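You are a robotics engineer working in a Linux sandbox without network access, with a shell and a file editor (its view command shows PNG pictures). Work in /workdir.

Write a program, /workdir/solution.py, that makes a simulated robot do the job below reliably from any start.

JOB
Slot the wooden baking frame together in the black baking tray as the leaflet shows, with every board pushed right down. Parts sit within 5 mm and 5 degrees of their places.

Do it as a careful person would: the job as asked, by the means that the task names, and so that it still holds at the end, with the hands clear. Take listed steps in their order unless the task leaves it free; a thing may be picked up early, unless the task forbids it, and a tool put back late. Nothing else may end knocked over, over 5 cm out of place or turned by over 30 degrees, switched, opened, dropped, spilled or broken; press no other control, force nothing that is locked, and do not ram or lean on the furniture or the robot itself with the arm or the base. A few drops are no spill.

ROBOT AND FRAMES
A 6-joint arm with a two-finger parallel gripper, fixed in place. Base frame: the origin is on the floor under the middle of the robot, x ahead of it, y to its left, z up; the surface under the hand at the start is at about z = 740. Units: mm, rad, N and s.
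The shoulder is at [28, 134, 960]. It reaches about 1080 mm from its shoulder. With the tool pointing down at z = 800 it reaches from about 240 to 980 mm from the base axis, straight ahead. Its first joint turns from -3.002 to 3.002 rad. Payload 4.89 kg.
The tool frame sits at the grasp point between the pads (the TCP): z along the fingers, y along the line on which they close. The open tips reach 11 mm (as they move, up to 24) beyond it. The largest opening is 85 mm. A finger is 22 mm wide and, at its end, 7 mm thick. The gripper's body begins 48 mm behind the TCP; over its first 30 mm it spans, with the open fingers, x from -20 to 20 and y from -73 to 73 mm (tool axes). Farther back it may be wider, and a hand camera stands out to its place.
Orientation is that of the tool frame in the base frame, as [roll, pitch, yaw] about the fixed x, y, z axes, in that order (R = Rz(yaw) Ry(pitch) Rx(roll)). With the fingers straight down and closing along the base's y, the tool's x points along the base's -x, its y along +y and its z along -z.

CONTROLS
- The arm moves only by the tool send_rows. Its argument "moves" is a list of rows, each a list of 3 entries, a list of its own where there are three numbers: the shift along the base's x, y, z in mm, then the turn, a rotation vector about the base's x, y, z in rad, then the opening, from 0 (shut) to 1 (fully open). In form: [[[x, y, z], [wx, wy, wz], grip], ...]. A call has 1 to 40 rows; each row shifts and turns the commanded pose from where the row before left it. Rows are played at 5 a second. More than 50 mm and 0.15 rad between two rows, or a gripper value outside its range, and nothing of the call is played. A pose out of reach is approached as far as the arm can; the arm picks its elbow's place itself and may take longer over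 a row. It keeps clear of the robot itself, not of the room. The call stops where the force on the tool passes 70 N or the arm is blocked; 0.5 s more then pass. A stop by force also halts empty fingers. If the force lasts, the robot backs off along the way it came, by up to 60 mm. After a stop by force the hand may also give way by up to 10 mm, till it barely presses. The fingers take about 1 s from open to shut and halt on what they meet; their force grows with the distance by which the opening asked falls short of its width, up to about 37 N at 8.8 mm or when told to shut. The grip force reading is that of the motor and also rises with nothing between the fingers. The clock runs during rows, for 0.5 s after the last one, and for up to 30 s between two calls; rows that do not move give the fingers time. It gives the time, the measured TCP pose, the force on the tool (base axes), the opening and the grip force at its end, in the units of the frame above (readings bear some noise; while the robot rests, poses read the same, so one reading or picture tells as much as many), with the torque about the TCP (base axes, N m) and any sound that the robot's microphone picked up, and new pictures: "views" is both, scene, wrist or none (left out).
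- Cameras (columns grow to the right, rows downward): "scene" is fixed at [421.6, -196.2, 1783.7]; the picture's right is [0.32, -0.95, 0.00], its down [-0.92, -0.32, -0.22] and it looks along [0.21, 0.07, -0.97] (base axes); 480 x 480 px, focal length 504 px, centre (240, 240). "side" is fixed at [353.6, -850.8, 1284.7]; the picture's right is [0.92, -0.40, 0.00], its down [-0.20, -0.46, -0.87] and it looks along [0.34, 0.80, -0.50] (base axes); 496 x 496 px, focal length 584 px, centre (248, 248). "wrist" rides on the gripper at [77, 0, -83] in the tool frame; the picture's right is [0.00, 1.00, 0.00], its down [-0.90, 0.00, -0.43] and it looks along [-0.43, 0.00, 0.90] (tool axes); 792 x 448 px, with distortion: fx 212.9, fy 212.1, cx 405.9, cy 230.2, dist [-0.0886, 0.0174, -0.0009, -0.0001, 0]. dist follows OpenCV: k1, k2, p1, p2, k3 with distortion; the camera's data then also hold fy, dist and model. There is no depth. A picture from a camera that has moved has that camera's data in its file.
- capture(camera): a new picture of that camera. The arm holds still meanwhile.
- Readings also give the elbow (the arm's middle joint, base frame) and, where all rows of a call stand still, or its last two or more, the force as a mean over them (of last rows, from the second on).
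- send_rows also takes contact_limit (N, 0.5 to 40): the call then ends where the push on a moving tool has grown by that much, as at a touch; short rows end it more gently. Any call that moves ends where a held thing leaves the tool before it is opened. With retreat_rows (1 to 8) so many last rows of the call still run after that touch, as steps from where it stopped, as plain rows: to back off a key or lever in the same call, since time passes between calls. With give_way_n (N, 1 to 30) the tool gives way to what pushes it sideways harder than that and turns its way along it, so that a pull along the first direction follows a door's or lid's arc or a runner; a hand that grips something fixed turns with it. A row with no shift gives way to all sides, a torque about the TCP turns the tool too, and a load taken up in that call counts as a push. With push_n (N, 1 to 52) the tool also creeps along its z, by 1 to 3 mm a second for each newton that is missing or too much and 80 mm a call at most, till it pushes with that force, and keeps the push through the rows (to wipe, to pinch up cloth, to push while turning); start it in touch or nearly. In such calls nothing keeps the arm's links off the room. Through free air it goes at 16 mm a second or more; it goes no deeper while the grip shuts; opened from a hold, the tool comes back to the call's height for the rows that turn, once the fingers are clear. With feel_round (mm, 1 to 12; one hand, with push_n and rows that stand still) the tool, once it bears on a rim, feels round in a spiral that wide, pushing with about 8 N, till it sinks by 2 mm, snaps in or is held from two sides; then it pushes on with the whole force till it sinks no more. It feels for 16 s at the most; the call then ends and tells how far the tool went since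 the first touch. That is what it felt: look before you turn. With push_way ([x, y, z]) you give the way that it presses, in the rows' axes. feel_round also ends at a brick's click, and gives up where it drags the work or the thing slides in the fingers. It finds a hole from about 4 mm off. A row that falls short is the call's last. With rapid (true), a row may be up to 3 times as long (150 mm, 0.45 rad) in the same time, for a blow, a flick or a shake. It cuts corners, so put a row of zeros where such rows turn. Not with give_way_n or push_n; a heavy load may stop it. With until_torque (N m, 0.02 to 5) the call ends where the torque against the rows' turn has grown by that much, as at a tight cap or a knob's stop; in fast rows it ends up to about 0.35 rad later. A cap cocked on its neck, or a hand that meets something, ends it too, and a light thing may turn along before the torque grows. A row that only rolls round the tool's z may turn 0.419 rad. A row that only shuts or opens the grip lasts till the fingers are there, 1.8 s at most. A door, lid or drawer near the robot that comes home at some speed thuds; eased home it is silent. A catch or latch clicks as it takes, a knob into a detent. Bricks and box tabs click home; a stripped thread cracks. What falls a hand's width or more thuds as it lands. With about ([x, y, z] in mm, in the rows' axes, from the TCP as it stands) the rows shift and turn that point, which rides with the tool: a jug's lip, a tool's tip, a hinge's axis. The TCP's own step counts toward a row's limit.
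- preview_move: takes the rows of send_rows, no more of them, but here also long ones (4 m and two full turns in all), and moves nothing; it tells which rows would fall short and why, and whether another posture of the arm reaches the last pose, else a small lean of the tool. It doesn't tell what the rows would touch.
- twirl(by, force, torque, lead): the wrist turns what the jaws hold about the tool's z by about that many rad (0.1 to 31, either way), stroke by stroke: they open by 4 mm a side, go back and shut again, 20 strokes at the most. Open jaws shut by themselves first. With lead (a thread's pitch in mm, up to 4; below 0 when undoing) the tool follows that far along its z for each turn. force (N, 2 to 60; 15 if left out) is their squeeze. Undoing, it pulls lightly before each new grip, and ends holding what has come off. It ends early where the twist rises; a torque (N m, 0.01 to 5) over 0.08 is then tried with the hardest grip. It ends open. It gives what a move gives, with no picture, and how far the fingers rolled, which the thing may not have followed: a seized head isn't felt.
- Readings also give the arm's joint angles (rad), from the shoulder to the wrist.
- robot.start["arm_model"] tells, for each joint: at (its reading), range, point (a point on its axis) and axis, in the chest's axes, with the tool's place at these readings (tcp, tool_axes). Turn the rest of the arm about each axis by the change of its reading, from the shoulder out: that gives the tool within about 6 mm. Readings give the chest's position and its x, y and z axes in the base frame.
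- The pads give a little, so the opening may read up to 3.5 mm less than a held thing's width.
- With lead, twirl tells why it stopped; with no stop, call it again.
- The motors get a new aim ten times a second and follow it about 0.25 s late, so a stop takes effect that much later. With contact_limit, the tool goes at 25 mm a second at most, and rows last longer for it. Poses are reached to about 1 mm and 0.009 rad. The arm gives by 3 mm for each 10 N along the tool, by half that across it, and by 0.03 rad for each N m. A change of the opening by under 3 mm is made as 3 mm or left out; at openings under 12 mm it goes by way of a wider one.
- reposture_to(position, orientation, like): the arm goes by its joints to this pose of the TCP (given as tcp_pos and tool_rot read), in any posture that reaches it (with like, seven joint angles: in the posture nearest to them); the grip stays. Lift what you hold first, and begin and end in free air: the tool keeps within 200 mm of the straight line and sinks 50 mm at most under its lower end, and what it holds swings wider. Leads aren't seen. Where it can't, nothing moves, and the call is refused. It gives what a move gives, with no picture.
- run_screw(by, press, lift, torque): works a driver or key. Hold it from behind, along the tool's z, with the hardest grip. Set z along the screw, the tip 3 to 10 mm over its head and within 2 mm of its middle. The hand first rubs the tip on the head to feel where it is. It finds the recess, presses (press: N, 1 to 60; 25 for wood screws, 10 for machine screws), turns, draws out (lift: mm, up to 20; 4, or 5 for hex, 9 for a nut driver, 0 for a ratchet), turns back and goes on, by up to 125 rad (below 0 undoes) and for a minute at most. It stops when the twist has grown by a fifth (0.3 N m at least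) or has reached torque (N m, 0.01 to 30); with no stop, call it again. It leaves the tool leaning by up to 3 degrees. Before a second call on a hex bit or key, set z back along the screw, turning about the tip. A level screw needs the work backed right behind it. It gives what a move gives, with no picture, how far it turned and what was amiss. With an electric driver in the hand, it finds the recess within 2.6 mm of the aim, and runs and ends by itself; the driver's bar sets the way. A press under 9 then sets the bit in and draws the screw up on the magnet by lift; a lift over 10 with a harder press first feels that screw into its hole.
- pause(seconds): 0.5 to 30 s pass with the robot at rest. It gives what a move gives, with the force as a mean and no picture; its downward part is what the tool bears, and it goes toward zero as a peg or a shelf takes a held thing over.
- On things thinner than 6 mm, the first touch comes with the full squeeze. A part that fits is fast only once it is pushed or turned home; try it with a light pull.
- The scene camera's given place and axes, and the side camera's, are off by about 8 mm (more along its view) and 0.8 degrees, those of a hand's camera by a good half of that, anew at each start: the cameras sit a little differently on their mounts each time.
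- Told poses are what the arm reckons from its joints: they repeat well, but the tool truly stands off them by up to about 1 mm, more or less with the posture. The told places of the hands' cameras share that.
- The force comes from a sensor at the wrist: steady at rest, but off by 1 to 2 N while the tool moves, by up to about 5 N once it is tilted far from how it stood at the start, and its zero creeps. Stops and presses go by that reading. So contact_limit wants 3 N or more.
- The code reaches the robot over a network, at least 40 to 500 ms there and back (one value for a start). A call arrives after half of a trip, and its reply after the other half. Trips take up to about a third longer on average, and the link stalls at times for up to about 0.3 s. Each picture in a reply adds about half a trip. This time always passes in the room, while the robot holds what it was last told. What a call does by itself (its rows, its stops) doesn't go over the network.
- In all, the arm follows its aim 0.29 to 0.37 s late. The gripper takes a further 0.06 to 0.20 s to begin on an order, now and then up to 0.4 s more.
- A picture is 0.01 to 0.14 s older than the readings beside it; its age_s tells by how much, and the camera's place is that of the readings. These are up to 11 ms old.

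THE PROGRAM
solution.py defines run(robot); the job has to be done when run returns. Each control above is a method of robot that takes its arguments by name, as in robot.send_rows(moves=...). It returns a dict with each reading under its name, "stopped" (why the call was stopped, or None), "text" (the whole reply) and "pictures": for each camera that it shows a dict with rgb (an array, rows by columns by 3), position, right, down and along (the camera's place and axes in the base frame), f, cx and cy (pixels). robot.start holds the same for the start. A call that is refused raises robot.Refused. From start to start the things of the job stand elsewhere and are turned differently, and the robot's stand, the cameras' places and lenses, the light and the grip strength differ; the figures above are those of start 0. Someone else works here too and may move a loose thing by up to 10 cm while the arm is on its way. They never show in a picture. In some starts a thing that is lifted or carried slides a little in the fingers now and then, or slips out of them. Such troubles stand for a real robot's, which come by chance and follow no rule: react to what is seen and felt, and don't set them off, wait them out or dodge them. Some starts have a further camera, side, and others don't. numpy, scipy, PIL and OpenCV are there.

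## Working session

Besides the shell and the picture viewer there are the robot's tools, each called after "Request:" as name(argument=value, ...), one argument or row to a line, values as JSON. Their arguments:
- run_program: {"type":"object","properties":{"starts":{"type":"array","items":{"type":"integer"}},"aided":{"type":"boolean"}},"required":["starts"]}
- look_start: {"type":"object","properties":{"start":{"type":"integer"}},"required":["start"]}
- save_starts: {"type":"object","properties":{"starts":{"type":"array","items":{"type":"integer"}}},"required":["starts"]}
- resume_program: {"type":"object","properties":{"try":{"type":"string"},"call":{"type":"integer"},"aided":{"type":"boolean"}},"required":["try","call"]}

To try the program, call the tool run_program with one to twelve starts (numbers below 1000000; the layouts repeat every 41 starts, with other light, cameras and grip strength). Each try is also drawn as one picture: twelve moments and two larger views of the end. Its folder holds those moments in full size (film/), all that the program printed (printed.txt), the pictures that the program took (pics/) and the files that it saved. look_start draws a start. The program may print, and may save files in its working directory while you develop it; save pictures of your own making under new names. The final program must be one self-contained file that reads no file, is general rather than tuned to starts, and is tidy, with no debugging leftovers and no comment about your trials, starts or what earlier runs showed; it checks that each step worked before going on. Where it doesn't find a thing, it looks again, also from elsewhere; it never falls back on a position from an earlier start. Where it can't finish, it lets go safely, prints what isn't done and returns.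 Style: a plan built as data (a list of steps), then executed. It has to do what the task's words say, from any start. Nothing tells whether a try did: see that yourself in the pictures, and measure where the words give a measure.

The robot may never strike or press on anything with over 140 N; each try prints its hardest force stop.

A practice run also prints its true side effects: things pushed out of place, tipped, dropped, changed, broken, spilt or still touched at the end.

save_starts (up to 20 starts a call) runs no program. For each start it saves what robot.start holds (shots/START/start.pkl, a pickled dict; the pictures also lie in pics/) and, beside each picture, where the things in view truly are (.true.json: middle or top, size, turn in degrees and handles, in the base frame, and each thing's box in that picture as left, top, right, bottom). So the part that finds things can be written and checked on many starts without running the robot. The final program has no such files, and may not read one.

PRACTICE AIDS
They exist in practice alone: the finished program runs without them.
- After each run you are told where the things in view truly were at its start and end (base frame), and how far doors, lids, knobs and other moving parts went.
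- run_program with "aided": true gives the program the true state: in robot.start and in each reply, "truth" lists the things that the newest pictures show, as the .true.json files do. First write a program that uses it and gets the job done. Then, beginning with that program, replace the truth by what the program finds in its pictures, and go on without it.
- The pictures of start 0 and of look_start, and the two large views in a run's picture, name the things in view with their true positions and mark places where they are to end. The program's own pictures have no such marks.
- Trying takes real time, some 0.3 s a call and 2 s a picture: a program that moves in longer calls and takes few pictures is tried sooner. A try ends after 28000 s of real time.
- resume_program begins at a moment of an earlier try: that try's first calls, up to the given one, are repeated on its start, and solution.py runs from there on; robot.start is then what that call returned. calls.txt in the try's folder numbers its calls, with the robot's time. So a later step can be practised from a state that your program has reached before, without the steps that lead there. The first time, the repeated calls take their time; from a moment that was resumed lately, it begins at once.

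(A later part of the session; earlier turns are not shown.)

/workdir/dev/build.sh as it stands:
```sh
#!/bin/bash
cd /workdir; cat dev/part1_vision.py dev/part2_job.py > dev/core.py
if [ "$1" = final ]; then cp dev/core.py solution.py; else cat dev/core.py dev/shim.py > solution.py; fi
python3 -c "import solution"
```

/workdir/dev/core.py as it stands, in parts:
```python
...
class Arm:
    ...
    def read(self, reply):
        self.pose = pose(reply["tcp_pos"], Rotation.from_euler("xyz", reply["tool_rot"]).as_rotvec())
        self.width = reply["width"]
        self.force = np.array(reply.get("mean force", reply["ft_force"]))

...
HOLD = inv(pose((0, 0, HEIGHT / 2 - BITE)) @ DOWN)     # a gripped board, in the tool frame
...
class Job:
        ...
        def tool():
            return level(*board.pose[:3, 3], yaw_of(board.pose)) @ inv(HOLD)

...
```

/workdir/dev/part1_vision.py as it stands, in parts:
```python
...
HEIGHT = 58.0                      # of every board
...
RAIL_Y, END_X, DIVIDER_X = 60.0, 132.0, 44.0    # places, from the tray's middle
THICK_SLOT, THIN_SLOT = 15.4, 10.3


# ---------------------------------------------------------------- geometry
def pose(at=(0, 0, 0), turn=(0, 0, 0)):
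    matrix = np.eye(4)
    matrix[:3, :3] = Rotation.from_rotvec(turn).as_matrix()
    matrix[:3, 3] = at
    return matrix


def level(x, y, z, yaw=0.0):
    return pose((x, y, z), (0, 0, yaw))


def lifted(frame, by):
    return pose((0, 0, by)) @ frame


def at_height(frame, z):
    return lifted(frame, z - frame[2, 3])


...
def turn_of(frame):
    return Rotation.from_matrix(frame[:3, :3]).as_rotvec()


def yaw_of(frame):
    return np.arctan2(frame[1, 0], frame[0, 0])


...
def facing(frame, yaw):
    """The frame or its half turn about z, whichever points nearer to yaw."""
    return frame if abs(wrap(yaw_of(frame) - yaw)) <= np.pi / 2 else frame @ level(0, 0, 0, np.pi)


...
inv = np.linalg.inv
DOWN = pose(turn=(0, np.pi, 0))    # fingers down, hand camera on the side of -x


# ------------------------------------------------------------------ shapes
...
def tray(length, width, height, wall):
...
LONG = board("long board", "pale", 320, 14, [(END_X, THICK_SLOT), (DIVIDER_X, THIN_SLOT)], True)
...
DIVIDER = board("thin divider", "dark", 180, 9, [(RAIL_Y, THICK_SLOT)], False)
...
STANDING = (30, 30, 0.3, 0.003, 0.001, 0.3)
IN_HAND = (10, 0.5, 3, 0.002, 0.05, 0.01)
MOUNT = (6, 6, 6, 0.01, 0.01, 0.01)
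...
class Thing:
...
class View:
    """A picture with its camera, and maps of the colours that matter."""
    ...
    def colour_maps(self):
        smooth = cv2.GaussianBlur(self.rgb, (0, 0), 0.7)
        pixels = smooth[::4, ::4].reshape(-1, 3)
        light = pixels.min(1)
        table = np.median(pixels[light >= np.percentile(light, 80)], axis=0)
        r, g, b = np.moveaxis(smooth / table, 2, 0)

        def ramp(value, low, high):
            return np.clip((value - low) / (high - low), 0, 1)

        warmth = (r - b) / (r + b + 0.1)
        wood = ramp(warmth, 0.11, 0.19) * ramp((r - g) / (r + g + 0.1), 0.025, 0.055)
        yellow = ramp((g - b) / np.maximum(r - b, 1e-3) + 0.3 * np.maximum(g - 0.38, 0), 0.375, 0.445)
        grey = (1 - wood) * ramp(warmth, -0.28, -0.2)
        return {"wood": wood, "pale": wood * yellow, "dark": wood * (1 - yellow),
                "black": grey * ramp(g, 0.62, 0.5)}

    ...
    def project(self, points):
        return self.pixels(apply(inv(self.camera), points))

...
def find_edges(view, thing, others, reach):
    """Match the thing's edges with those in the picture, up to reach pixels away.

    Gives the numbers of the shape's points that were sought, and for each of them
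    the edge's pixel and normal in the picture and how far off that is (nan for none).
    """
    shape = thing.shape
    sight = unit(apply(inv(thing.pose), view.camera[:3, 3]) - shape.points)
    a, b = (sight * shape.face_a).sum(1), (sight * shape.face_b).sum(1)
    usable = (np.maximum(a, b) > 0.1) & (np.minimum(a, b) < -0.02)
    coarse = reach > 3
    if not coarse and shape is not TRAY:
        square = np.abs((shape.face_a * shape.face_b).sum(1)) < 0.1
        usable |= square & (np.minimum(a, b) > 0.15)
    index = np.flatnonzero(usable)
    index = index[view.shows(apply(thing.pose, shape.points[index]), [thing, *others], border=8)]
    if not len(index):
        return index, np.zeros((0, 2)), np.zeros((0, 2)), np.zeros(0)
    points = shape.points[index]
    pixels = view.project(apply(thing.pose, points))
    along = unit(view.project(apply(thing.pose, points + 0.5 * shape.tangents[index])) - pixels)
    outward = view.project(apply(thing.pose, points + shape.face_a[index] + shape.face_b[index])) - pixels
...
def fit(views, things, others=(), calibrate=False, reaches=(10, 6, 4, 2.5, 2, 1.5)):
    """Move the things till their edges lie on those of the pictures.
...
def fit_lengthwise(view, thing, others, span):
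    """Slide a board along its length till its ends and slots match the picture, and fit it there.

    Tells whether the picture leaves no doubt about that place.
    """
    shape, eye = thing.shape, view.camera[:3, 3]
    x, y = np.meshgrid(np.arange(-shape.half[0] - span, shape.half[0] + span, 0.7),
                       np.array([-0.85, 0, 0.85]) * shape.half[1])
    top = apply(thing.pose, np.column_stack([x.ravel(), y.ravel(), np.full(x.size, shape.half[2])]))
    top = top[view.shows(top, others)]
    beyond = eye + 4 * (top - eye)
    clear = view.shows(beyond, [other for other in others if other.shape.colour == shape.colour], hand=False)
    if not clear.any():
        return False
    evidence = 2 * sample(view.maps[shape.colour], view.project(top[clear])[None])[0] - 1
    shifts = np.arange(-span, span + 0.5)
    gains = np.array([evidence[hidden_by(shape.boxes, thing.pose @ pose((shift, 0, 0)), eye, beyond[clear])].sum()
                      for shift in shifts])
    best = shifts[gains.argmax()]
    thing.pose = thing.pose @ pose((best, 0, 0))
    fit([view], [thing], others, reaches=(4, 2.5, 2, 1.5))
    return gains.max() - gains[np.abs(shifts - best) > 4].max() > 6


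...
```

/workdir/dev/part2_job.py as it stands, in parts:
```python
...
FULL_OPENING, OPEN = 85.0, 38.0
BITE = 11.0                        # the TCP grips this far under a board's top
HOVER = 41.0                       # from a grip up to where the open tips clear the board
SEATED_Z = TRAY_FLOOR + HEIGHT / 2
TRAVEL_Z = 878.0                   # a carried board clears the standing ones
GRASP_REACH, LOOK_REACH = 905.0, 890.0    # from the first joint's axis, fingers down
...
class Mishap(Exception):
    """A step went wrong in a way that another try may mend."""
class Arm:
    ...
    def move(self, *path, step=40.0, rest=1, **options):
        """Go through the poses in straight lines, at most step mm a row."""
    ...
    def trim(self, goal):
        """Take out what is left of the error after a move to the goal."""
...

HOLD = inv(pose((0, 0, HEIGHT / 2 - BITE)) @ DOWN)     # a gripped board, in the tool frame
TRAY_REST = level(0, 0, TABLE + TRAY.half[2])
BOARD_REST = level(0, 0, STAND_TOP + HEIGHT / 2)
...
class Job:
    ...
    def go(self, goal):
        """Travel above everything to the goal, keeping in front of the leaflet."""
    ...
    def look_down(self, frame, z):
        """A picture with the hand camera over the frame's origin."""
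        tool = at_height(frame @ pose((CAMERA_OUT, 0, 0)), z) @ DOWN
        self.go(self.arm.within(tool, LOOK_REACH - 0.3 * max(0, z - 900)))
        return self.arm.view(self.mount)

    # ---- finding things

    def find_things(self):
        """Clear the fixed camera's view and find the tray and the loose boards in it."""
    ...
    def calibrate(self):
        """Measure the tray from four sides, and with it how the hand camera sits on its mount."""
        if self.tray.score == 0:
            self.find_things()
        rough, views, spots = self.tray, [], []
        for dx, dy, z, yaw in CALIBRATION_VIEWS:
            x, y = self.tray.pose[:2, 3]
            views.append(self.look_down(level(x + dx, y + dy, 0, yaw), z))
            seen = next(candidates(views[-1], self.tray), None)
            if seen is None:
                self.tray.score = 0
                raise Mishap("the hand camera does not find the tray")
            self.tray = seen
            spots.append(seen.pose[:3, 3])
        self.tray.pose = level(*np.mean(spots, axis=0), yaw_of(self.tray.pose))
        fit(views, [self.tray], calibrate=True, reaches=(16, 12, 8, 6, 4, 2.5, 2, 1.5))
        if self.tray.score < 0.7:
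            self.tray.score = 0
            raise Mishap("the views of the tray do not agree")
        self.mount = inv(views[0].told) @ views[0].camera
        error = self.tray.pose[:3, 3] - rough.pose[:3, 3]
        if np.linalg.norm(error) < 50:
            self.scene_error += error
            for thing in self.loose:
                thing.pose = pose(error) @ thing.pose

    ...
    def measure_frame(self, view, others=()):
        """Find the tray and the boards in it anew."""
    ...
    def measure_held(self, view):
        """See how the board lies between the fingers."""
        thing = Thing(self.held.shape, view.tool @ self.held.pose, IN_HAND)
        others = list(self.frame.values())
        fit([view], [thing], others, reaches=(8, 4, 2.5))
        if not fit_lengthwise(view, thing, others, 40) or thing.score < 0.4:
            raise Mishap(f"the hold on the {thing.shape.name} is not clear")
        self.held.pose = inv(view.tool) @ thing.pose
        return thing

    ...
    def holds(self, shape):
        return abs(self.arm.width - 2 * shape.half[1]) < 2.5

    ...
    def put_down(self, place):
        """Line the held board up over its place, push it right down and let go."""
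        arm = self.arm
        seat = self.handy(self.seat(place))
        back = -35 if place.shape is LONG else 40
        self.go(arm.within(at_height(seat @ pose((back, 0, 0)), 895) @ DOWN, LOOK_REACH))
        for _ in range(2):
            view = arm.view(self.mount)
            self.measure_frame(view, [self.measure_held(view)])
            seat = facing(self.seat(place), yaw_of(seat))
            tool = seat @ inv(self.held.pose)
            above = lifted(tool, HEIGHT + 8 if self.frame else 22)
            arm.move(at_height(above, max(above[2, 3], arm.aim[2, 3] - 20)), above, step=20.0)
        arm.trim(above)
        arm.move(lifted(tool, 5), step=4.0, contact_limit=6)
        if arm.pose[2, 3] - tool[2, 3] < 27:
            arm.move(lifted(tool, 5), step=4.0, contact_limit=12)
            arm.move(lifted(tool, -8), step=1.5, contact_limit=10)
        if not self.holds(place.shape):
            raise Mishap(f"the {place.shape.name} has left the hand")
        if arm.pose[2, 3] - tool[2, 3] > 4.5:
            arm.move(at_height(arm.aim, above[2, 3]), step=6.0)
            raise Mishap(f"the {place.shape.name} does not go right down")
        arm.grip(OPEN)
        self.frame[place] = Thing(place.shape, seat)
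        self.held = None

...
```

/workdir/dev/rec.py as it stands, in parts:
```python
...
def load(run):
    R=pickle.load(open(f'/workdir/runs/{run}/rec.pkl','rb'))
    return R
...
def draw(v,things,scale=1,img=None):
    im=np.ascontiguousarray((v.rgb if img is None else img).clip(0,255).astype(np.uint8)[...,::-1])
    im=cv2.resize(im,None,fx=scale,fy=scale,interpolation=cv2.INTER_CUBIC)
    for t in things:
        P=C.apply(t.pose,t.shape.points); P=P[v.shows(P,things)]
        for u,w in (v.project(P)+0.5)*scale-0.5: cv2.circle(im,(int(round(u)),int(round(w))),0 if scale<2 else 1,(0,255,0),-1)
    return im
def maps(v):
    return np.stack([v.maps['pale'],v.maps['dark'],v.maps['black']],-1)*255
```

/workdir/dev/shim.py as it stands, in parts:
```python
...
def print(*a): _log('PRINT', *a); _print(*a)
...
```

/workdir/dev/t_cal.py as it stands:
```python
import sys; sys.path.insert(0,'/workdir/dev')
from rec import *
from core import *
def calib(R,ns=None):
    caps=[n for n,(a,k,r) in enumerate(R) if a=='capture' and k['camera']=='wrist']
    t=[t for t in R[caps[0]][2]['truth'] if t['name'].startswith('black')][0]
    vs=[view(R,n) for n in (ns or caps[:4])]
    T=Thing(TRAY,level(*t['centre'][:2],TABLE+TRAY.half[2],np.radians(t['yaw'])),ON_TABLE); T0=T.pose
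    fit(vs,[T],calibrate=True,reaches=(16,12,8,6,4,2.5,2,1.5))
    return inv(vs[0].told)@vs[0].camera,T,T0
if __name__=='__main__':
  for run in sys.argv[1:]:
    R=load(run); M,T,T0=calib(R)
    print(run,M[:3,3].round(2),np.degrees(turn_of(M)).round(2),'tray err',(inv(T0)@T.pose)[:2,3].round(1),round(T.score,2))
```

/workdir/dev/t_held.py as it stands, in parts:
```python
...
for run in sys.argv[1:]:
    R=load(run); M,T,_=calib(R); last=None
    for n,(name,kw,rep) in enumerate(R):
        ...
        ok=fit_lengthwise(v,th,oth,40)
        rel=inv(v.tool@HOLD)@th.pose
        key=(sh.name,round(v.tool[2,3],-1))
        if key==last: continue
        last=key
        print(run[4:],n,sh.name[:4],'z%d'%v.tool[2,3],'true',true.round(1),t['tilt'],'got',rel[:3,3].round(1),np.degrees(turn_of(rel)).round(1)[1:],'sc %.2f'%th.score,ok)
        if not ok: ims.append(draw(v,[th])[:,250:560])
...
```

View /workdir/dev/o.png

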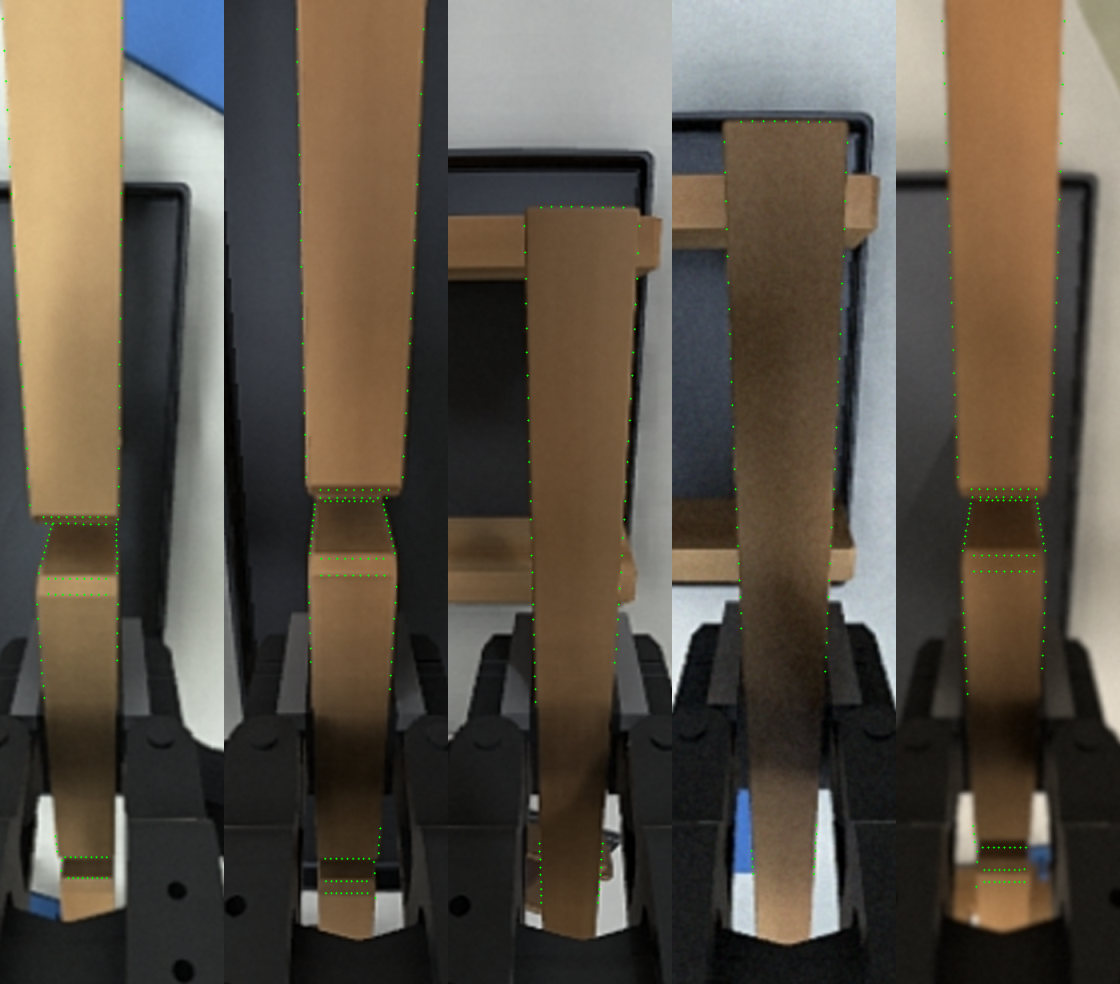

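```bash
cd /workdir && python3 - <<'EOF'
s=open('dev/part1_vision.py').read()
s=s.replace("(np.minimum(a, b) < -0.02)","(np.minimum(a, b) < 0.004)")
s=s.replace("usable |= square & (np.minimum(a, b) > 0.15)","usable |= square & (np.minimum(a, b) > 0.05)")
s=s.replace("IN_HAND = (10, 0.5, 3, 0.002, 0.05, 0.01)","IN_HAND = (10, 0.5, 8, 0.002, 1e-4, 0.01)\nTILTING = (3, 0.5, 3, 0.002, 0.03, 0.01)")
open('dev/part1_vision.py','w').write(s)
s=open('dev/t_held.py').read()
s=s.replace("        rel=inv(v.tool@HOLD)@th.pose\n","        rel=inv(v.tool@HOLD)@th.pose; t2=Thing(sh,th.pose,TILTING); fit([v],[t2],oth,reaches=(2.5,2.5,2,1.5)); r2=inv(v.tool@HOLD)@t2.pose\n        tp=np.degrees(np.arcsin(v.tool[2,0]))\n")
s=s.replace("np.degrees(turn_of(rel)).round(1)[1:],'sc %.2f'%th.score,ok)","'%.2f'%th.score,'' if ok else 'DOUBT','| %.1f %.1f p%.1f %.2f'%(r2[0,3],r2[2,3],np.degrees(turn_of(r2))[1],t2.score),'toolp %.1f'%tp)")
s=s.replace("if key==last: continue","if key==last or cnt[sh.name]>3: continue\n        cnt[sh.name]+=1").replace("last=None","last=None; import collections; cnt=collections.Counter()")
open('dev/t_held.py','w').write(s)
EOF
dev/build.sh; python3 dev/t_held.py 012_start2 012_start15 012_start35 012_start0 012_start3 011_start1 | tr -s ' '
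```

```text
start2 21 long z894 true [-0. 0.3 -4.6] 0 got [-0.8 0.5 -4.8] 0.87 | -0.7 -4.9 p-0.1 0.88 toolp -0.1
start2 23 long z816 true [ 0.5 -0.4 -4.1] 0 got [-0.8 0.4 -5.5] 0.73 | -1.2 -6.8 p1.0 0.77 toolp -0.1
start2 43 long z893 true [-2.1 0.1 1.2] 0 got [-2.8 1. 1.5] 0.92 | -2.6 1.4 p-0.2 0.90 toolp -0.4
start2 45 long z852 true [-2.5 0. 1.4] 0 got [-2.9 0.7 1.1] 0.92 | -2.7 1.0 p-0.3 0.91 toolp -0.0
start2 79 end z894 true [0.2 0. 0.4] 0 got [ 0.2 0.8 -0.3] 0.93 DOUBT | 0.3 -0.0 p-0.5 0.96 toolp -0.2
start15 22 long z894 true [-2.8 -0.2 0.6] 0 got [-2.3 -1. 0.3] 0.92 | -2.3 0.3 p0.2 0.95 toolp 0.0
start15 24 long z810 true [-2.1 -1. 0.4] 0 got [-2.1 -1.1 -0.1] 0.93 | -2.0 -0.2 p-0.2 0.89 toolp 0.0
start15 33 long z895 true [-2.6 -0.8 -0. ] 3 got [-2.4 -1. -4. ] 0.71 | -2.7 -2.2 p-1.8 0.78 toolp 0.5
start15 35 long z811 true [-3. -0.4 0.7] 1 got [-2.5 -0.7 -4.1] 0.72 | -2.7 -2.2 p-1.9 0.82 toolp 4.2
start15 76 end z894 true [ 0.7 0.4 -0.2] 0 got [-0.3 0.5 -1.8] 0.79 | -0.4 -1.9 p0.2 0.79 toolp -0.1
start35 20 long z894 true [-1.7 0.4 -0.7] 0 got [-0.5 0.7 -0.9] 0.84 | -1.1 -0.7 p-0.6 0.77 toolp 0.0
start35 22 long z813 true [-1. 0.3 -0.4] 2 got [-0. 0.6 -1.2] 0.78 | -1.4 -0.5 p-0.8 0.80 toolp 2.5
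start35 42 long z894 true [-0.7 -0.2 1. ] 0 got [-0.3 0.8 0.2] 0.96 | -0.1 0.1 p-0.3 0.96 toolp -0.2
start35 44 long z855 true [0.2 0.4 0.3] 1 got [-0.3 0.7 0.2] 0.94 | 0.0 0.1 p-0.3 0.95 toolp 1.2
start0 20 long z894 true [-2.1 1.4 0.7] 0 got [-0.6 1.7 0.6] 0.78 | -0.5 0.6 p-0.1 0.79 toolp 0.1
start0 22 long z811 true [-1.2 1.1 -0.2] 0 got [-0.2 1.5 0.3] 0.85 | -0.1 0.2 p-0.1 0.85 toolp -0.3
start0 43 long z894 true [-2.1 0.4 -0.7] 0 got [-0.5 1.7 -0.2] 0.86 | -0.5 -0.2 p0.0 0.90 toolp -0.3
start0 45 long z854 true [-2.1 1.3 0.1] 0 got [-0.7 1.5 0.3] 0.92 | -0.5 0.1 p-0.2 0.89 toolp -0.3
start0 66 end z894 true [-1.1 -0.3 0.7] 0 got [-0.2 -0.9 0.6] 0.88 | -0.2 0.6 p-0.2 0.88 toolp -0.3
start0 68 end z855 true [-1.5 0. -0.3] 0 got [-0.5 -0.8 0.5] 0.90 | -0.4 0.7 p-0.2 0.91 toolp 0.1
start0 76 end z894 true [-1.5 -0.2 0.2] 0 got [-0.4 -0.7 0.7] 0.89 | -0.3 1.1 p-0.5 0.88 toolp -0.0
start0 78 end z855 true [-1.4 0.6 -0.5] 1 got [-0.6 -0.5 0.2] 0.92 | -0.5 0.3 p-0.1 0.92 toolp 0.9
start3 23 long z894 true [-3.9 0.2 -3.6] 0 got [-3.6 1.3 -3. ] 0.81 | -3.5 -3.0 p-0.0 0.81 toolp -0.1
start3 25 long z809 true [-3.6 0.2 -2.7] 3 got [-3.5 1.1 -3. ] 0.81 | -3.1 -3.2 p-0.4 0.79 toolp 2.6
start3 32 long z894 true [-3.4 -0.4 -2.9] 2 got [-4.4 1.1 -6.3] 0.67 | -4.4 -6.3 p-0.1 0.65 toolp 0.4
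start3 34 long z812 true [-3.5 0.1 -2.8] 0 got [-4.4 0.7 -7.4] 0.70 | -3.8 -5.6 p-1.6 0.73 toolp 2.9
start3 127 end z895 true [-0.1 0.4 0.9] 0 got [-2. -0.7 -1. ] 0.84 DOUBT | -1.9 -0.9 p-0.2 0.84 toolp 0.4
start1 21 long z894 true [ 0.6 -0.5 -0.6] 0 got [ 0.6 -0.1 -0.8] 0.84 | 0.7 -0.9 p-0.1 0.83 toolp 0.1
start1 68 end z893 true [ 1.2 -0.5 0.7] 0 got [1.8 1.4 2.4] 0.79 | 1.6 2.1 p0.3 0.82 toolp 0.1
start1 103 thin z895 true [ 1.4 -0.7 -0.2] 0 got [ 0.3 1.3 -3.3] 0.73 | 0.5 -2.8 p-0.7 0.74 toolp -0.2
start1 118 thin z894 true [ 1.2 -0.5 0.4] 0 got [1.3 1.3 0. ] 0.71 | 1.4 0.2 p-0.2 0.71 toolp -0.2
```

```bash
cd /workdir && python3 - <<'EOF'
s=open('dev/part1_vision.py').read()
s=s.replace("IN_HAND = (10, 0.5, 8, 0.002, 1e-4, 0.01)\nTILTING = (3, 0.5, 3, 0.002, 0.03, 0.01)","IN_HAND = (10, 2, 8, 0.002, 1e-4, 0.01)")
s=s.replace("    best = shifts[gains.argmax()]\n","    best = shifts[(gains - 0.1 * np.abs(shifts)).argmax()]\n")
s=s.replace("    if not clear.any():\n        return False\n","    if not clear.any():\n        return False\n")
s+='''

def sight_held(view, shape, others):
    """How the board lies between the fingers; None if the picture does not tell.

    A tilt is believed only where it fits the picture clearly better than a level hold.
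    """
    best, merit = None, 0.45
    for pitch in np.radians([0, -3, 3, -6, 6, -10, 10]):
        thing = Thing(shape, view.tool @ pose(turn=(0, pitch, 0)) @ HOLD, IN_HAND)
        fit([view], [thing], others, reaches=(10, 6, 4, 2.5))
        if fit_lengthwise(view, thing, others, 40) and thing.score - 0.08 * bool(pitch) > merit:
            best, merit = thing, thing.score - 0.08 * bool(pitch)
        if merit > 0.85:
            break
    return best
'''
s=s.replace("DOWN = pose(turn=(0, np.pi, 0))    # fingers down, hand camera on the side of -x\n","DOWN = pose(turn=(0, np.pi, 0))    # fingers down, hand camera on the side of -x\nHOLD = inv(pose((0, 0, HEIGHT / 2 - BITE)) @ DOWN)     # a gripped board, in the tool frame\n")
s=s.replace("THICK_SLOT, THIN_SLOT = 15.4, 10.3\n","THICK_SLOT, THIN_SLOT = 15.4, 10.3\nBITE = 11.0                        # the TCP grips this far under a board's top\n")
open('dev/part1_vision.py','w').write(s)
s=open('dev/part2_job.py').read()
s=s.replace("BITE = 11.0                        # the TCP grips this far under a board's top\n","")
s=s.replace("HOLD = inv(pose((0, 0, HEIGHT / 2 - BITE)) @ DOWN)     # a gripped board, in the tool frame\n","")
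s=s.replace("TRAVEL_Z = 878.0 ","TRAVEL_Z = 895.0 ")
old=s[s.index("        thing = Thing(self.held.shape, view.tool"):s.index("        self.held.pose = inv(view.tool)")]
s=s.replace(old,'''        thing = sight_held(view, self.held.shape, list(self.frame.values()))
        if thing is None:
            raise Mishap(f"the hold on the {self.held.shape.name} is not clear")
''')
old=s[s.index("        back = -35 if place.shape"):s.index("        if not self.holds(place.shape)")]
s=s.replace(old,'''        back = -35 if place.shape is LONG else 0
        self.go(at_height(seat @ pose((back, 0, 0)), TRAVEL_Z) @ DOWN)
        view = arm.view(self.mount)
        self.measure_frame(view, [self.measure_held(view)])
        seat = facing(self.seat(place), yaw_of(seat))
        clear = 20 if place.shape is LONG else HEIGHT + 8
        above = lifted(seat @ inv(self.held.pose), clear)
        arm.move(at_height(above, max(above[2, 3], TRAVEL_Z - 10)), above, step=20.0)
        self.measure_held(arm.view(self.mount))
        tool = seat @ inv(self.held.pose)
        above = lifted(tool, clear)
        arm.move(above)
        arm.trim(above)
        if arm.move(lifted(tool, 5), step=4.0, contact_limit=6):
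            arm.move(lifted(tool, 5), step=3.0, contact_limit=14)
        if arm.pose[2, 3] - tool[2, 3] < 8:
            arm.move(lifted(tool, -8), step=1.5, contact_limit=10)
''')
old=s[s.index("            self.arm.view(self.mount)\n            self.look_down"):s.index("        if self.tray.score == 0:\n            self.find_things()\n        if place")]
s=s.replace(old,"            self.arm.view(self.mount)\n            self.look_down(self.arm.aim @ DOWN, 1000)\n            self.find_things()\n")
open('dev/part2_job.py','w').write(s)
EOF
dev/build.sh
```

```text
(no output)
```

Request:
run_program(
  starts=[0,1,15,35,2,3],
  aided=true,
)

```text
start 0: the program ran to its end; ended at 236 s after 112 calls; force stops 0; side effects: none; picture: runs/013_start0/film.png
truly, at the start (base frame, mm): black baking tray middle [719.0, -71.0, 748.0], turned 171.0 degrees; long board middle [715.0, 265.0, 775.0], turned -10.0 degrees; end board middle [614.0, -374.0, 775.0], turned -90.0 degrees; thin divider middle [550.0, -374.0, 775.0], turned -90.0 degrees; long board middle [704.0, 202.0, 775.0], turned -10.0 degrees; end board middle [742.0, -373.0, 775.0], turned -90.0 degrees; thin divider middle [678.0, -373.0, 775.0], turned -90.0 degrees; drying stand middle [709.0, 233.0, 751.0], turned -10.0 degrees
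truly, at the end (base frame, mm): black baking tray middle [719.0, -71.0, 748.0], turned 171.0 degrees; long board middle [709.0, -131.0, 773.0], turned -9.0 degrees; end board middle [849.0, -92.0, 773.0], turned -99.0 degrees; thin divider middle [550.0, -374.0, 775.0], turned -90.0 degrees; long board middle [728.0, -13.0, 773.0], turned -9.0 degrees; end board middle [589.0, -52.0, 773.0], turned -99.0 degrees; thin divider middle [678.0, -373.0, 775.0], turned -90.0 degrees; drying stand middle [646.0, -374.0, 751.0], turned -90.0 degrees; baking frame leaflet middle [1021.0, -123.0, 873.0], turned -93.0 degrees
slot in the first divider: the thin divider is not under the hand
slot in the first divider: the thin divider is not under the hand
slot in the first divider: the thin divider is not under the hand
slot in the first divider: the thin divider is not under the hand

start 1: the program ran to its end; ended at 244 s after 128 calls; force stops 0; side effects: none; picture: runs/013_start1/film.png
truly, at the start (base frame, mm): black baking tray middle [714.0, -110.0, 748.0], turned 172.0 degrees; long board middle [770.0, 116.0, 775.0], turned 0.0 degrees; end board middle [742.0, -509.0, 775.0], turned -126.0 degrees; thin divider middle [690.0, -471.0, 775.0], turned -126.0 degrees; long board middle [770.0, 52.0, 775.0], turned 0.0 degrees; end board middle [845.0, -585.0, 775.0], turned -126.0 degrees; thin divider middle [793.0, -547.0, 775.0], turned -126.0 degrees
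truly, at the end (base frame, mm): black baking tray middle [714.0, -110.0, 748.0], turned 172.0 degrees; long board middle [705.0, -170.0, 773.0], turned -8.0 degrees; end board middle [656.0, -455.0, 769.0], turned -124.0 degrees; thin divider middle [628.0, -426.0, 775.0], turned -125.0 degrees; long board middle [721.0, -51.0, 773.0], turned -8.0 degrees; end board middle [582.0, -91.0, 773.0], turned -98.0 degrees; thin divider middle [731.0, -502.0, 775.0], turned -127.0 degrees; drying stand middle [770.0, 84.0, 751.0], turned 0.0 degrees; baking frame leaflet middle [1065.0, -299.0, 873.0], turned -88.0 degrees
slot in the second end board: the arm was stopped on its way (stopped in row 6: the held thing left the tool; the commanded pose is now the measured one)
slot in the second end board: the end board is not where it was
slot in the second end board: the end board is not where it was
slot in the second end board: the end board is not where it was

start 15: the program ran to its end; ended at 238 s after 132 calls; force stops 0; side effects: none; picture: runs/013_start15/film.png
truly, at the start (base frame, mm): black baking tray middle [817.0, -143.0, 748.0], turned -94.0 degrees; long board middle [778.0, 220.0, 775.0], turned -5.0 degrees; end board middle [659.0, -433.0, 775.0], turned -94.0 degrees; thin divider middle [595.0, -428.0, 775.0], turned -94.0 degrees; long board middle [773.0, 157.0, 775.0], turned -5.0 degrees; end board middle [786.0, -442.0, 775.0], turned -94.0 degrees; thin divider middle [722.0, -438.0, 775.0], turned -94.0 degrees; drying stand middle [776.0, 189.0, 751.0], turned -5.0 degrees
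truly, at the end (base frame, mm): black baking tray middle [817.0, -143.0, 748.0], turned -94.0 degrees; long board middle [759.0, -140.0, 773.0], turned -94.0 degrees; end board middle [809.0, -276.0, 773.0], turned 176.0 degrees; thin divider middle [816.0, -188.0, 773.0], turned 176.0 degrees; long board middle [879.0, -148.0, 773.0], turned -94.0 degrees; end board middle [828.0, -12.0, 773.0], turned -4.0 degrees; thin divider middle [822.0, -100.0, 773.0], turned 176.0 degrees; baking frame leaflet middle [1109.0, -45.0, 873.0], turned -83.0 degrees; drying stand middle [689.0, -435.0, 751.0], turned -94.0 degrees; drying stand middle [776.0, 189.0, 751.0], turned -5.0 degrees

start 35: the program ran to its end; ended at 265 s after 153 calls; force stops 0; side effects: none; picture: runs/013_start35/film.png
truly, at the start (base frame, mm): black baking tray middle [703.0, -209.0, 748.0], turned -78.0 degrees; long board middle [736.0, 98.0, 775.0], turned -13.0 degrees; end board middle [729.0, -543.0, 775.0], turned -107.0 degrees; thin divider middle [668.0, -524.0, 775.0], turned -107.0 degrees; long board middle [722.0, 35.0, 775.0], turned -13.0 degrees; end board middle [852.0, -579.0, 775.0], turned -107.0 degrees; thin divider middle [791.0, -561.0, 775.0], turned -107.0 degrees
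truly, at the end (base frame, mm): black baking tray middle [703.0, -209.0, 748.0], turned -78.0 degrees; long board middle [646.0, -222.0, 773.0], turned -79.0 degrees; end board middle [731.0, -340.0, 773.0], turned -169.0 degrees; thin divider middle [714.0, -254.0, 773.0], turned -169.0 degrees; long board middle [764.0, -199.0, 773.0], turned -79.0 degrees; end board middle [679.0, -81.0, 773.0], turned -169.0 degrees; thin divider middle [697.0, -167.0, 773.0], turned -169.0 degrees; baking frame leaflet middle [1058.0, -190.0, 873.0], turned -90.0 degrees; drying stand middle [729.0, 67.0, 751.0], turned -13.0 degrees; drying stand middle [759.0, -552.0, 751.0], turned -107.0 degrees

start 2: the program ran to its end; ended at 250 s after 127 calls; force stops 0; side effects: none; picture: runs/013_start2/film.png
truly, at the start (base frame, mm): black baking tray middle [810.0, -178.0, 748.0], turned 120.0 degrees; long board middle [806.0, 168.0, 775.0], turned -21.0 degrees; end board middle [756.0, -511.0, 775.0], turned -73.0 degrees; thin divider middle [695.0, -530.0, 775.0], turned -73.0 degrees; long board middle [783.0, 109.0, 775.0], turned -21.0 degrees; end board middle [878.0, -474.0, 775.0], turned -73.0 degrees; thin divider middle [817.0, -493.0, 775.0], turned -73.0 degrees
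truly, at the end (base frame, mm): black baking tray middle [810.0, -178.0, 748.0], turned 120.0 degrees; long board middle [758.0, -208.0, 773.0], turned -60.0 degrees; end board middle [876.0, -292.0, 773.0], turned -150.0 degrees; thin divider middle [628.0, -549.0, 775.0], turned -73.0 degrees; long board middle [862.0, -147.0, 773.0], turned -60.0 degrees; end board middle [745.0, -63.0, 773.0], turned -150.0 degrees; thin divider middle [752.0, -512.0, 775.0], turned -73.0 degrees; drying stand middle [721.0, -521.0, 751.0], turned -73.0 degrees
slot in the first divider: the thin divider is not under the hand
slot in the first divider: the thin divider is not under the hand
slot in the first divider: the thin divider is not under the hand
slot in the first divider: the thin divider is not under the hand

start 3: the program ran to its end; ended at 340 s after 155 calls; force stops 0; side effects: none; picture: runs/013_start3/film.png
truly, at the start (base frame, mm): black baking tray middle [694.0, -210.0, 748.0], turned -123.0 degrees; long board middle [711.0, 155.0, 775.0], turned -24.0 degrees; end board middle [662.0, -544.0, 775.0], turned -104.0 degrees; thin divider middle [600.0, -528.0, 775.0], turned -104.0 degrees; long board middle [685.0, 96.0, 775.0], turned -24.0 degrees; end board middle [786.0, -575.0, 775.0], turned -104.0 degrees; thin divider middle [724.0, -559.0, 775.0], turned -104.0 degrees
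truly, at the end (base frame, mm): black baking tray middle [694.0, -210.0, 748.0], turned -123.0 degrees; long board middle [644.0, -178.0, 773.0], turned 57.0 degrees; end board middle [622.0, -321.0, 773.0], turned -33.0 degrees; thin divider middle [671.0, -247.0, 773.0], turned -33.0 degrees; long board middle [745.0, -243.0, 773.0], turned 57.0 degrees; end board middle [766.0, -100.0, 773.0], turned -33.0 degrees; thin divider middle [718.0, -173.0, 773.0], turned -33.0 degrees; baking frame leaflet middle [1037.0, -298.0, 873.0], turned -96.0 degrees; drying stand middle [689.0, -551.0, 751.0], turned -104.0 degrees; drying stand middle [698.0, 125.0, 751.0], turned -24.0 degrees
```

```bash
cd /workdir && dev/lg 013_start1 "PRINT" 8 14 220; grep -B3 -m1 PRINT runs/013_start0/log.txt | cut -c1-200; grep -B3 -m1 PRINT runs/013_start2/log.txt | cut -c1-200; python3 - <<'EOF'
import sys,re; sys.path.insert(0,'/workdir/dev')
from t_cal import *
def ncap(run,k):
    L=open(f'/workdir/runs/{run}/log.txt').read().split('PRINT')
    return int(re.findall(r'#(\d+) capture wrist',L[0])[-1]) if k<0 else int(re.findall(r'#(\d+) capture wrist',''.join(L[1:]))[k])
ims=[]
for run,k in (('013_start0',-1),('013_start2',-1),('013_start1',0),('013_start1',2)):
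    R=load(run); v=view(R,ncap(run,k)); ims.append(draw(v,[])[:,100:700])
cv2.imwrite('/workdir/dev/o.png',np.vstack([np.hstack(ims[:2]),np.hstack(ims[2:])]))
EOF
```

```text
  #90 t165 n4 d[-24.6, -27.1, -66.1]  -> [679.2, -464.1, 833.6] F [-0.4, 0.1, 0.5] w 38.5  
  #91 capture wrist
  #93 t169 n11 d[0.0, 0.0, -41.0] cl6 -> [679.3, -463.8, 791.9] F [-0.4, -0.2, 0.0] w 38.5  
  #94 t171 n4 d[0.0, 0.0, 0.0]  -> [679.3, -463.8, 791.9] F [-0.4, -0.2, 0.0] w 14.0  
   grasped (678.7 -464.0 774.8 y53.31 p0.01 r-0.00)
  #95 t173 n4 d[0.0, 0.0, 25.0]  -> [679.3, -464.1, 817.2] F [-0.8, 0.1, -1.4] w 14.0  
== put_down ['end board']
  #96 t174 n20 d[163.6, 335.2, 77.2]  -> [689.7, -439.8, 894.7] F [-0.8, -0.3, -0.3] w 0.0 STOP in row 6: the held thing left the tool; the commanded pose is now t 
PRINT slot in the second end board: the arm was stopped on its way (stopped in row 6: the held thing left the tool; the commanded pose is now the measured one)
  #97 t177 n4 d[0.0, 0.0, 0.0]  -> [689.8, -439.4, 894.7] F [-0.8, -0.4, -0.4] w 38.1  
  #98 capture wrist
     TRUTH dryin(705 -483 751 y-127 t0) end b(656 -455 769 y-124 t90) thin (628 -426 775 y-125 t0) thin (731 -502 775 y-127 t0)
  #99 t179 n6 d[43.6, 63.5, 105.3]  -> [733.3, -375.2, 1000.0] F [-0.6, -0.2, -0.2] w 38.1  
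  #100 capture wrist
  #101 t184 n21 d[-433.3, 626.3, 30.0]  -> [299.4, 250.6, 1030.2] F [-0.3, -0.2, -0.1] w 38.1  
  #102 capture scene
   found (712.5 -110.7 747.8 y-8.19 p-0.00 r0.00) [('end ', '(714.8 -36.3 775.0 y-7.76 p0.00 r0.00)', 0.86), ('thin', '(630.3 -424.9 775.0 y54.88 p0.00 r0.00)', 0.96), ('thin', '(732.0 -500.3 775.0 y52.46 p0.00 r0.00)', 
== fetch ['end board']
  #103 t192 n17 d[446.5, -290.6, -130.0]  -> [745.9, -40.9, 900.2] F [-0.6, 0.5, -0.2] w 38.1  
  #104 capture wrist
   sight end board guess (714.8 -36.3 775.0 y-7.76 p0.00 r0.00) ('(581.3 -92.2 774.9 y81.89 p-0.01 r-0.05)', 0.71)
  #105 t197 n15 d[-160.7, -20.0, 0.0]  -> [585.5, -60.7, 900.2] F [0.0, 0.2, -0.4] w 38.1  
  #106 capture wrist
   sight thin divider guess (678.4 -373.3 775.0 y-89.09 p-0.00 r-0.00) ('(678.6 -372.9 775.1 y-89.64 p-0.00 r-0.00)', 0.97)
  #99 t218 n4 d[-0.3, 32.4, -65.9]  -> [679.1, -372.6, 833.7] F [0.3, 0.2, 0.3] w 38.5  
  #100 capture wrist
PRINT slot in the first divider: the thin divider is not under the hand
   sight thin divider guess (752.3 -509.9 775.3 y-73.46 p-0.00 r-0.00) ('(752.4 -510.5 775.3 y-73.43 p0.00 r-0.00)', 0.98)
  #114 t234 n4 d[9.2, -31.2, -65.7]  -> [751.6, -510.2, 834.2] F [0.0, -0.7, 0.3] w 38.4  
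  #115 capture wrist
PRINT slot in the first divider: the thin divider is not under the hand
```

View /workdir/dev/o.png

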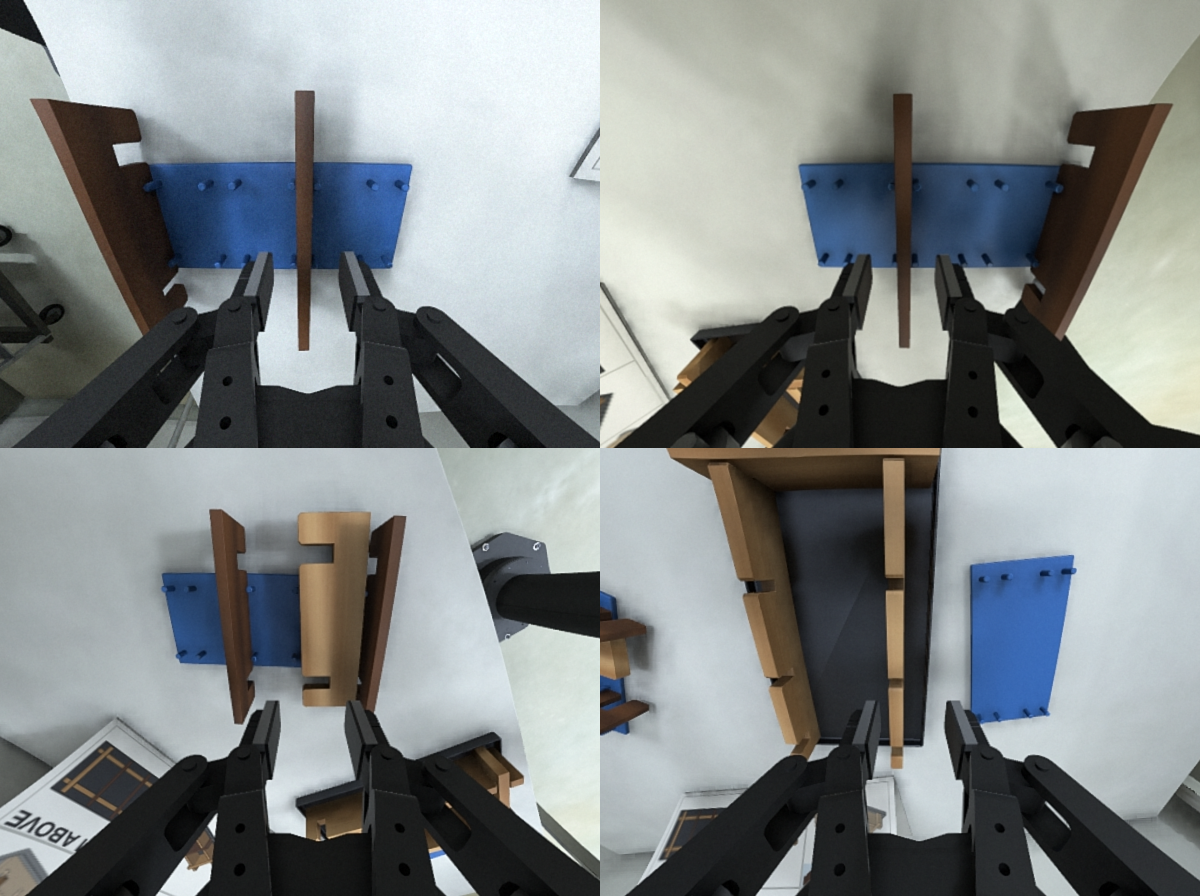

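```bash
cd /workdir && python3 - <<'EOF'
import sys,re; sys.path.insert(0,'/workdir/dev')
from t_cal import *
ims=[]
for run,n,P in (('013_start0',100,(678.6,-372.9,775,np.radians(-89.64))),('013_start2',115,(752.4,-510.5,775,np.radians(-73.43)))):
    R=load(run); M,_,_=calib(R); v=view(R,n,M)
    t=Thing(DIVIDER,facing(level(*P),yaw_of(v.tool@DOWN))); fit([v],[t]); print(t.pose[:3,3].round(1),t.score); print(fit_lengthwise(v,t,[],30),t.pose[:3,3].round(1),t.score)
    print([v.rgb[y,403].tolist() for y in (100,130,200,300,340)])
    ims+=[draw(v,[t])[:,300:500],draw(v,[],img=maps(v))[:,300:500]]
cv2.imwrite('/workdir/dev/o.png',np.hstack(ims))
EOF
```

```text
[ 678.6 -373.   775.1] 0.9696969696969697
False [ 678.6 -373.   775.1] 0.9696969696969697
[[99.0, 85.0, 80.0], [87.0, 74.0, 66.0], [81.0, 62.0, 51.0], [60.0, 43.0, 30.0], [99.0, 70.0, 50.0]]
[ 752.5 -510.6  775.1] 0.9772727272727273
False [ 752.5 -510.6  775.3] 0.9772727272727273
[[54.0, 37.0, 23.0], [63.0, 46.0, 32.0], [58.0, 42.0, 29.0], [75.0, 59.0, 47.0], [81.0, 67.0, 58.0]]
```

View /workdir/dev/o.png

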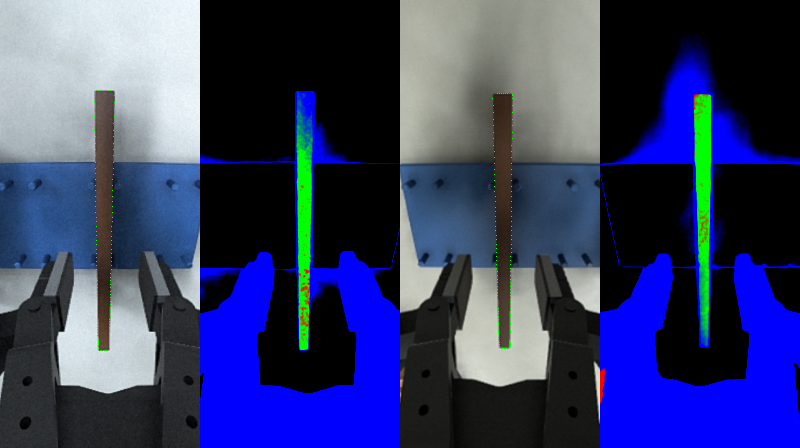

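```bash
cd /workdir && python3 - <<'EOF'
s=open('dev/part1_vision.py').read()
old=s[s.index("        warmth = (r - b)"):s.index("        yellow = ramp")]
s=s.replace(old,"""        warmth, redness = (r - b) / (r + b + 0.1), (r - g) / (r + g + 0.1)
        wood = np.maximum(ramp(warmth, 0.11, 0.19) * ramp(redness, 0.025, 0.055),
                          ramp(warmth, 0.05, 0.09) * ramp(redness, 0.04, 0.065))
""")
open('dev/part1_vision.py','w').write(s)
s=open('dev/part2_job.py').read()
s=s.replace("            self.find_things()\n        if self.tray.score == 0:\n            self.find_things()\n        if place","            self.find_things()\n            if not any(t.shape is shape and t.score > 0.6 for t in self.loose): raise SystemError('fell')\n        if self.tray.score == 0:\n            self.find_things()\n        if place")
open('dev/part2_job.py','w').write(s)
EOF
dev/build.sh; sed -n 1,40p dev/test_survey.py; python3 - <<'EOF'
import pickle,numpy as np,cv2
ims=[]
for s in (1,5,9,14,22,31):
    p=pickle.load(open(f'/workdir/shots/{s}/start.pkl','rb'))['pictures']['scene']
    import sys; sys.path.insert(0,'/workdir/dev')
    from core import *
    v=View(p); xs=np.arange(1300,50,-3.); ys=np.arange(700,-950,-3.)
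    P=np.stack([*np.meshgrid(xs,ys,indexing='ij'),np.full((len(xs),len(ys)),740.)],-1)
    im=cv2.remap(v.rgb,*np.moveaxis(v.project(P).astype(np.float32),2,0),cv2.INTER_LINEAR).astype(np.uint8)[...,::-1].copy()
    for x in range(200,1300,200): cv2.line(im,(0,int((1300-x)/3)),(549,int((1300-x)/3)),(0,0,255)); cv2.putText(im,str(x),(0,int((1300-x)/3)),0,.45,(0,0,255))
    for y in range(-800,700,200): cv2.line(im,(int((700-y)/3),0),(int((700-y)/3),420),(0,0,255)); cv2.putText(im,str(y),(int((700-y)/3),12),0,.45,(0,0,255))
    ims.append(cv2.resize(im,None,fx=.8,fy=.8,interpolation=cv2.INTER_AREA))
cv2.imwrite('/workdir/dev/o.png',np.vstack([np.hstack(ims[:3]),np.hstack(ims[3:])]))
EOF
```

```text
import sys,time,pickle; sys.path.insert(0,'dev')
from part1_vision import *
from layouts import truth
for s in range(int(sys.argv[1]),int(sys.argv[2])):
    v=View(pickle.load(open(f'shots/{s}/start.pkl','rb'))['pictures']['scene']); T=truth(s); out=[]; t0=time.time()
    for sh,z,n in ((TRAY,748,2),(LONG,775,3),(END,775,3),(DIVIDER,775,3)):
        o=[]
        for th in survey(v,sh,level(0,0,z),n):
            c=min([t for t in T if sh.name in t['name']],key=lambda t:np.linalg.norm(th.pose[:2,3]-t['centre'][:2]))
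            e=np.linalg.norm(th.pose[:2,3]-c['centre'][:2])
            o.append('%.2f'%th.score+('(%d,%d)'%(e,np.degrees(wrap(yaw_of(th.pose)-np.radians(c['yaw']),np.pi))) if e<45 else 'X'))
        out.append(' '.join(o))
    print(s,'%.1fs'%(time.time()-t0),' | '.join(out))
```

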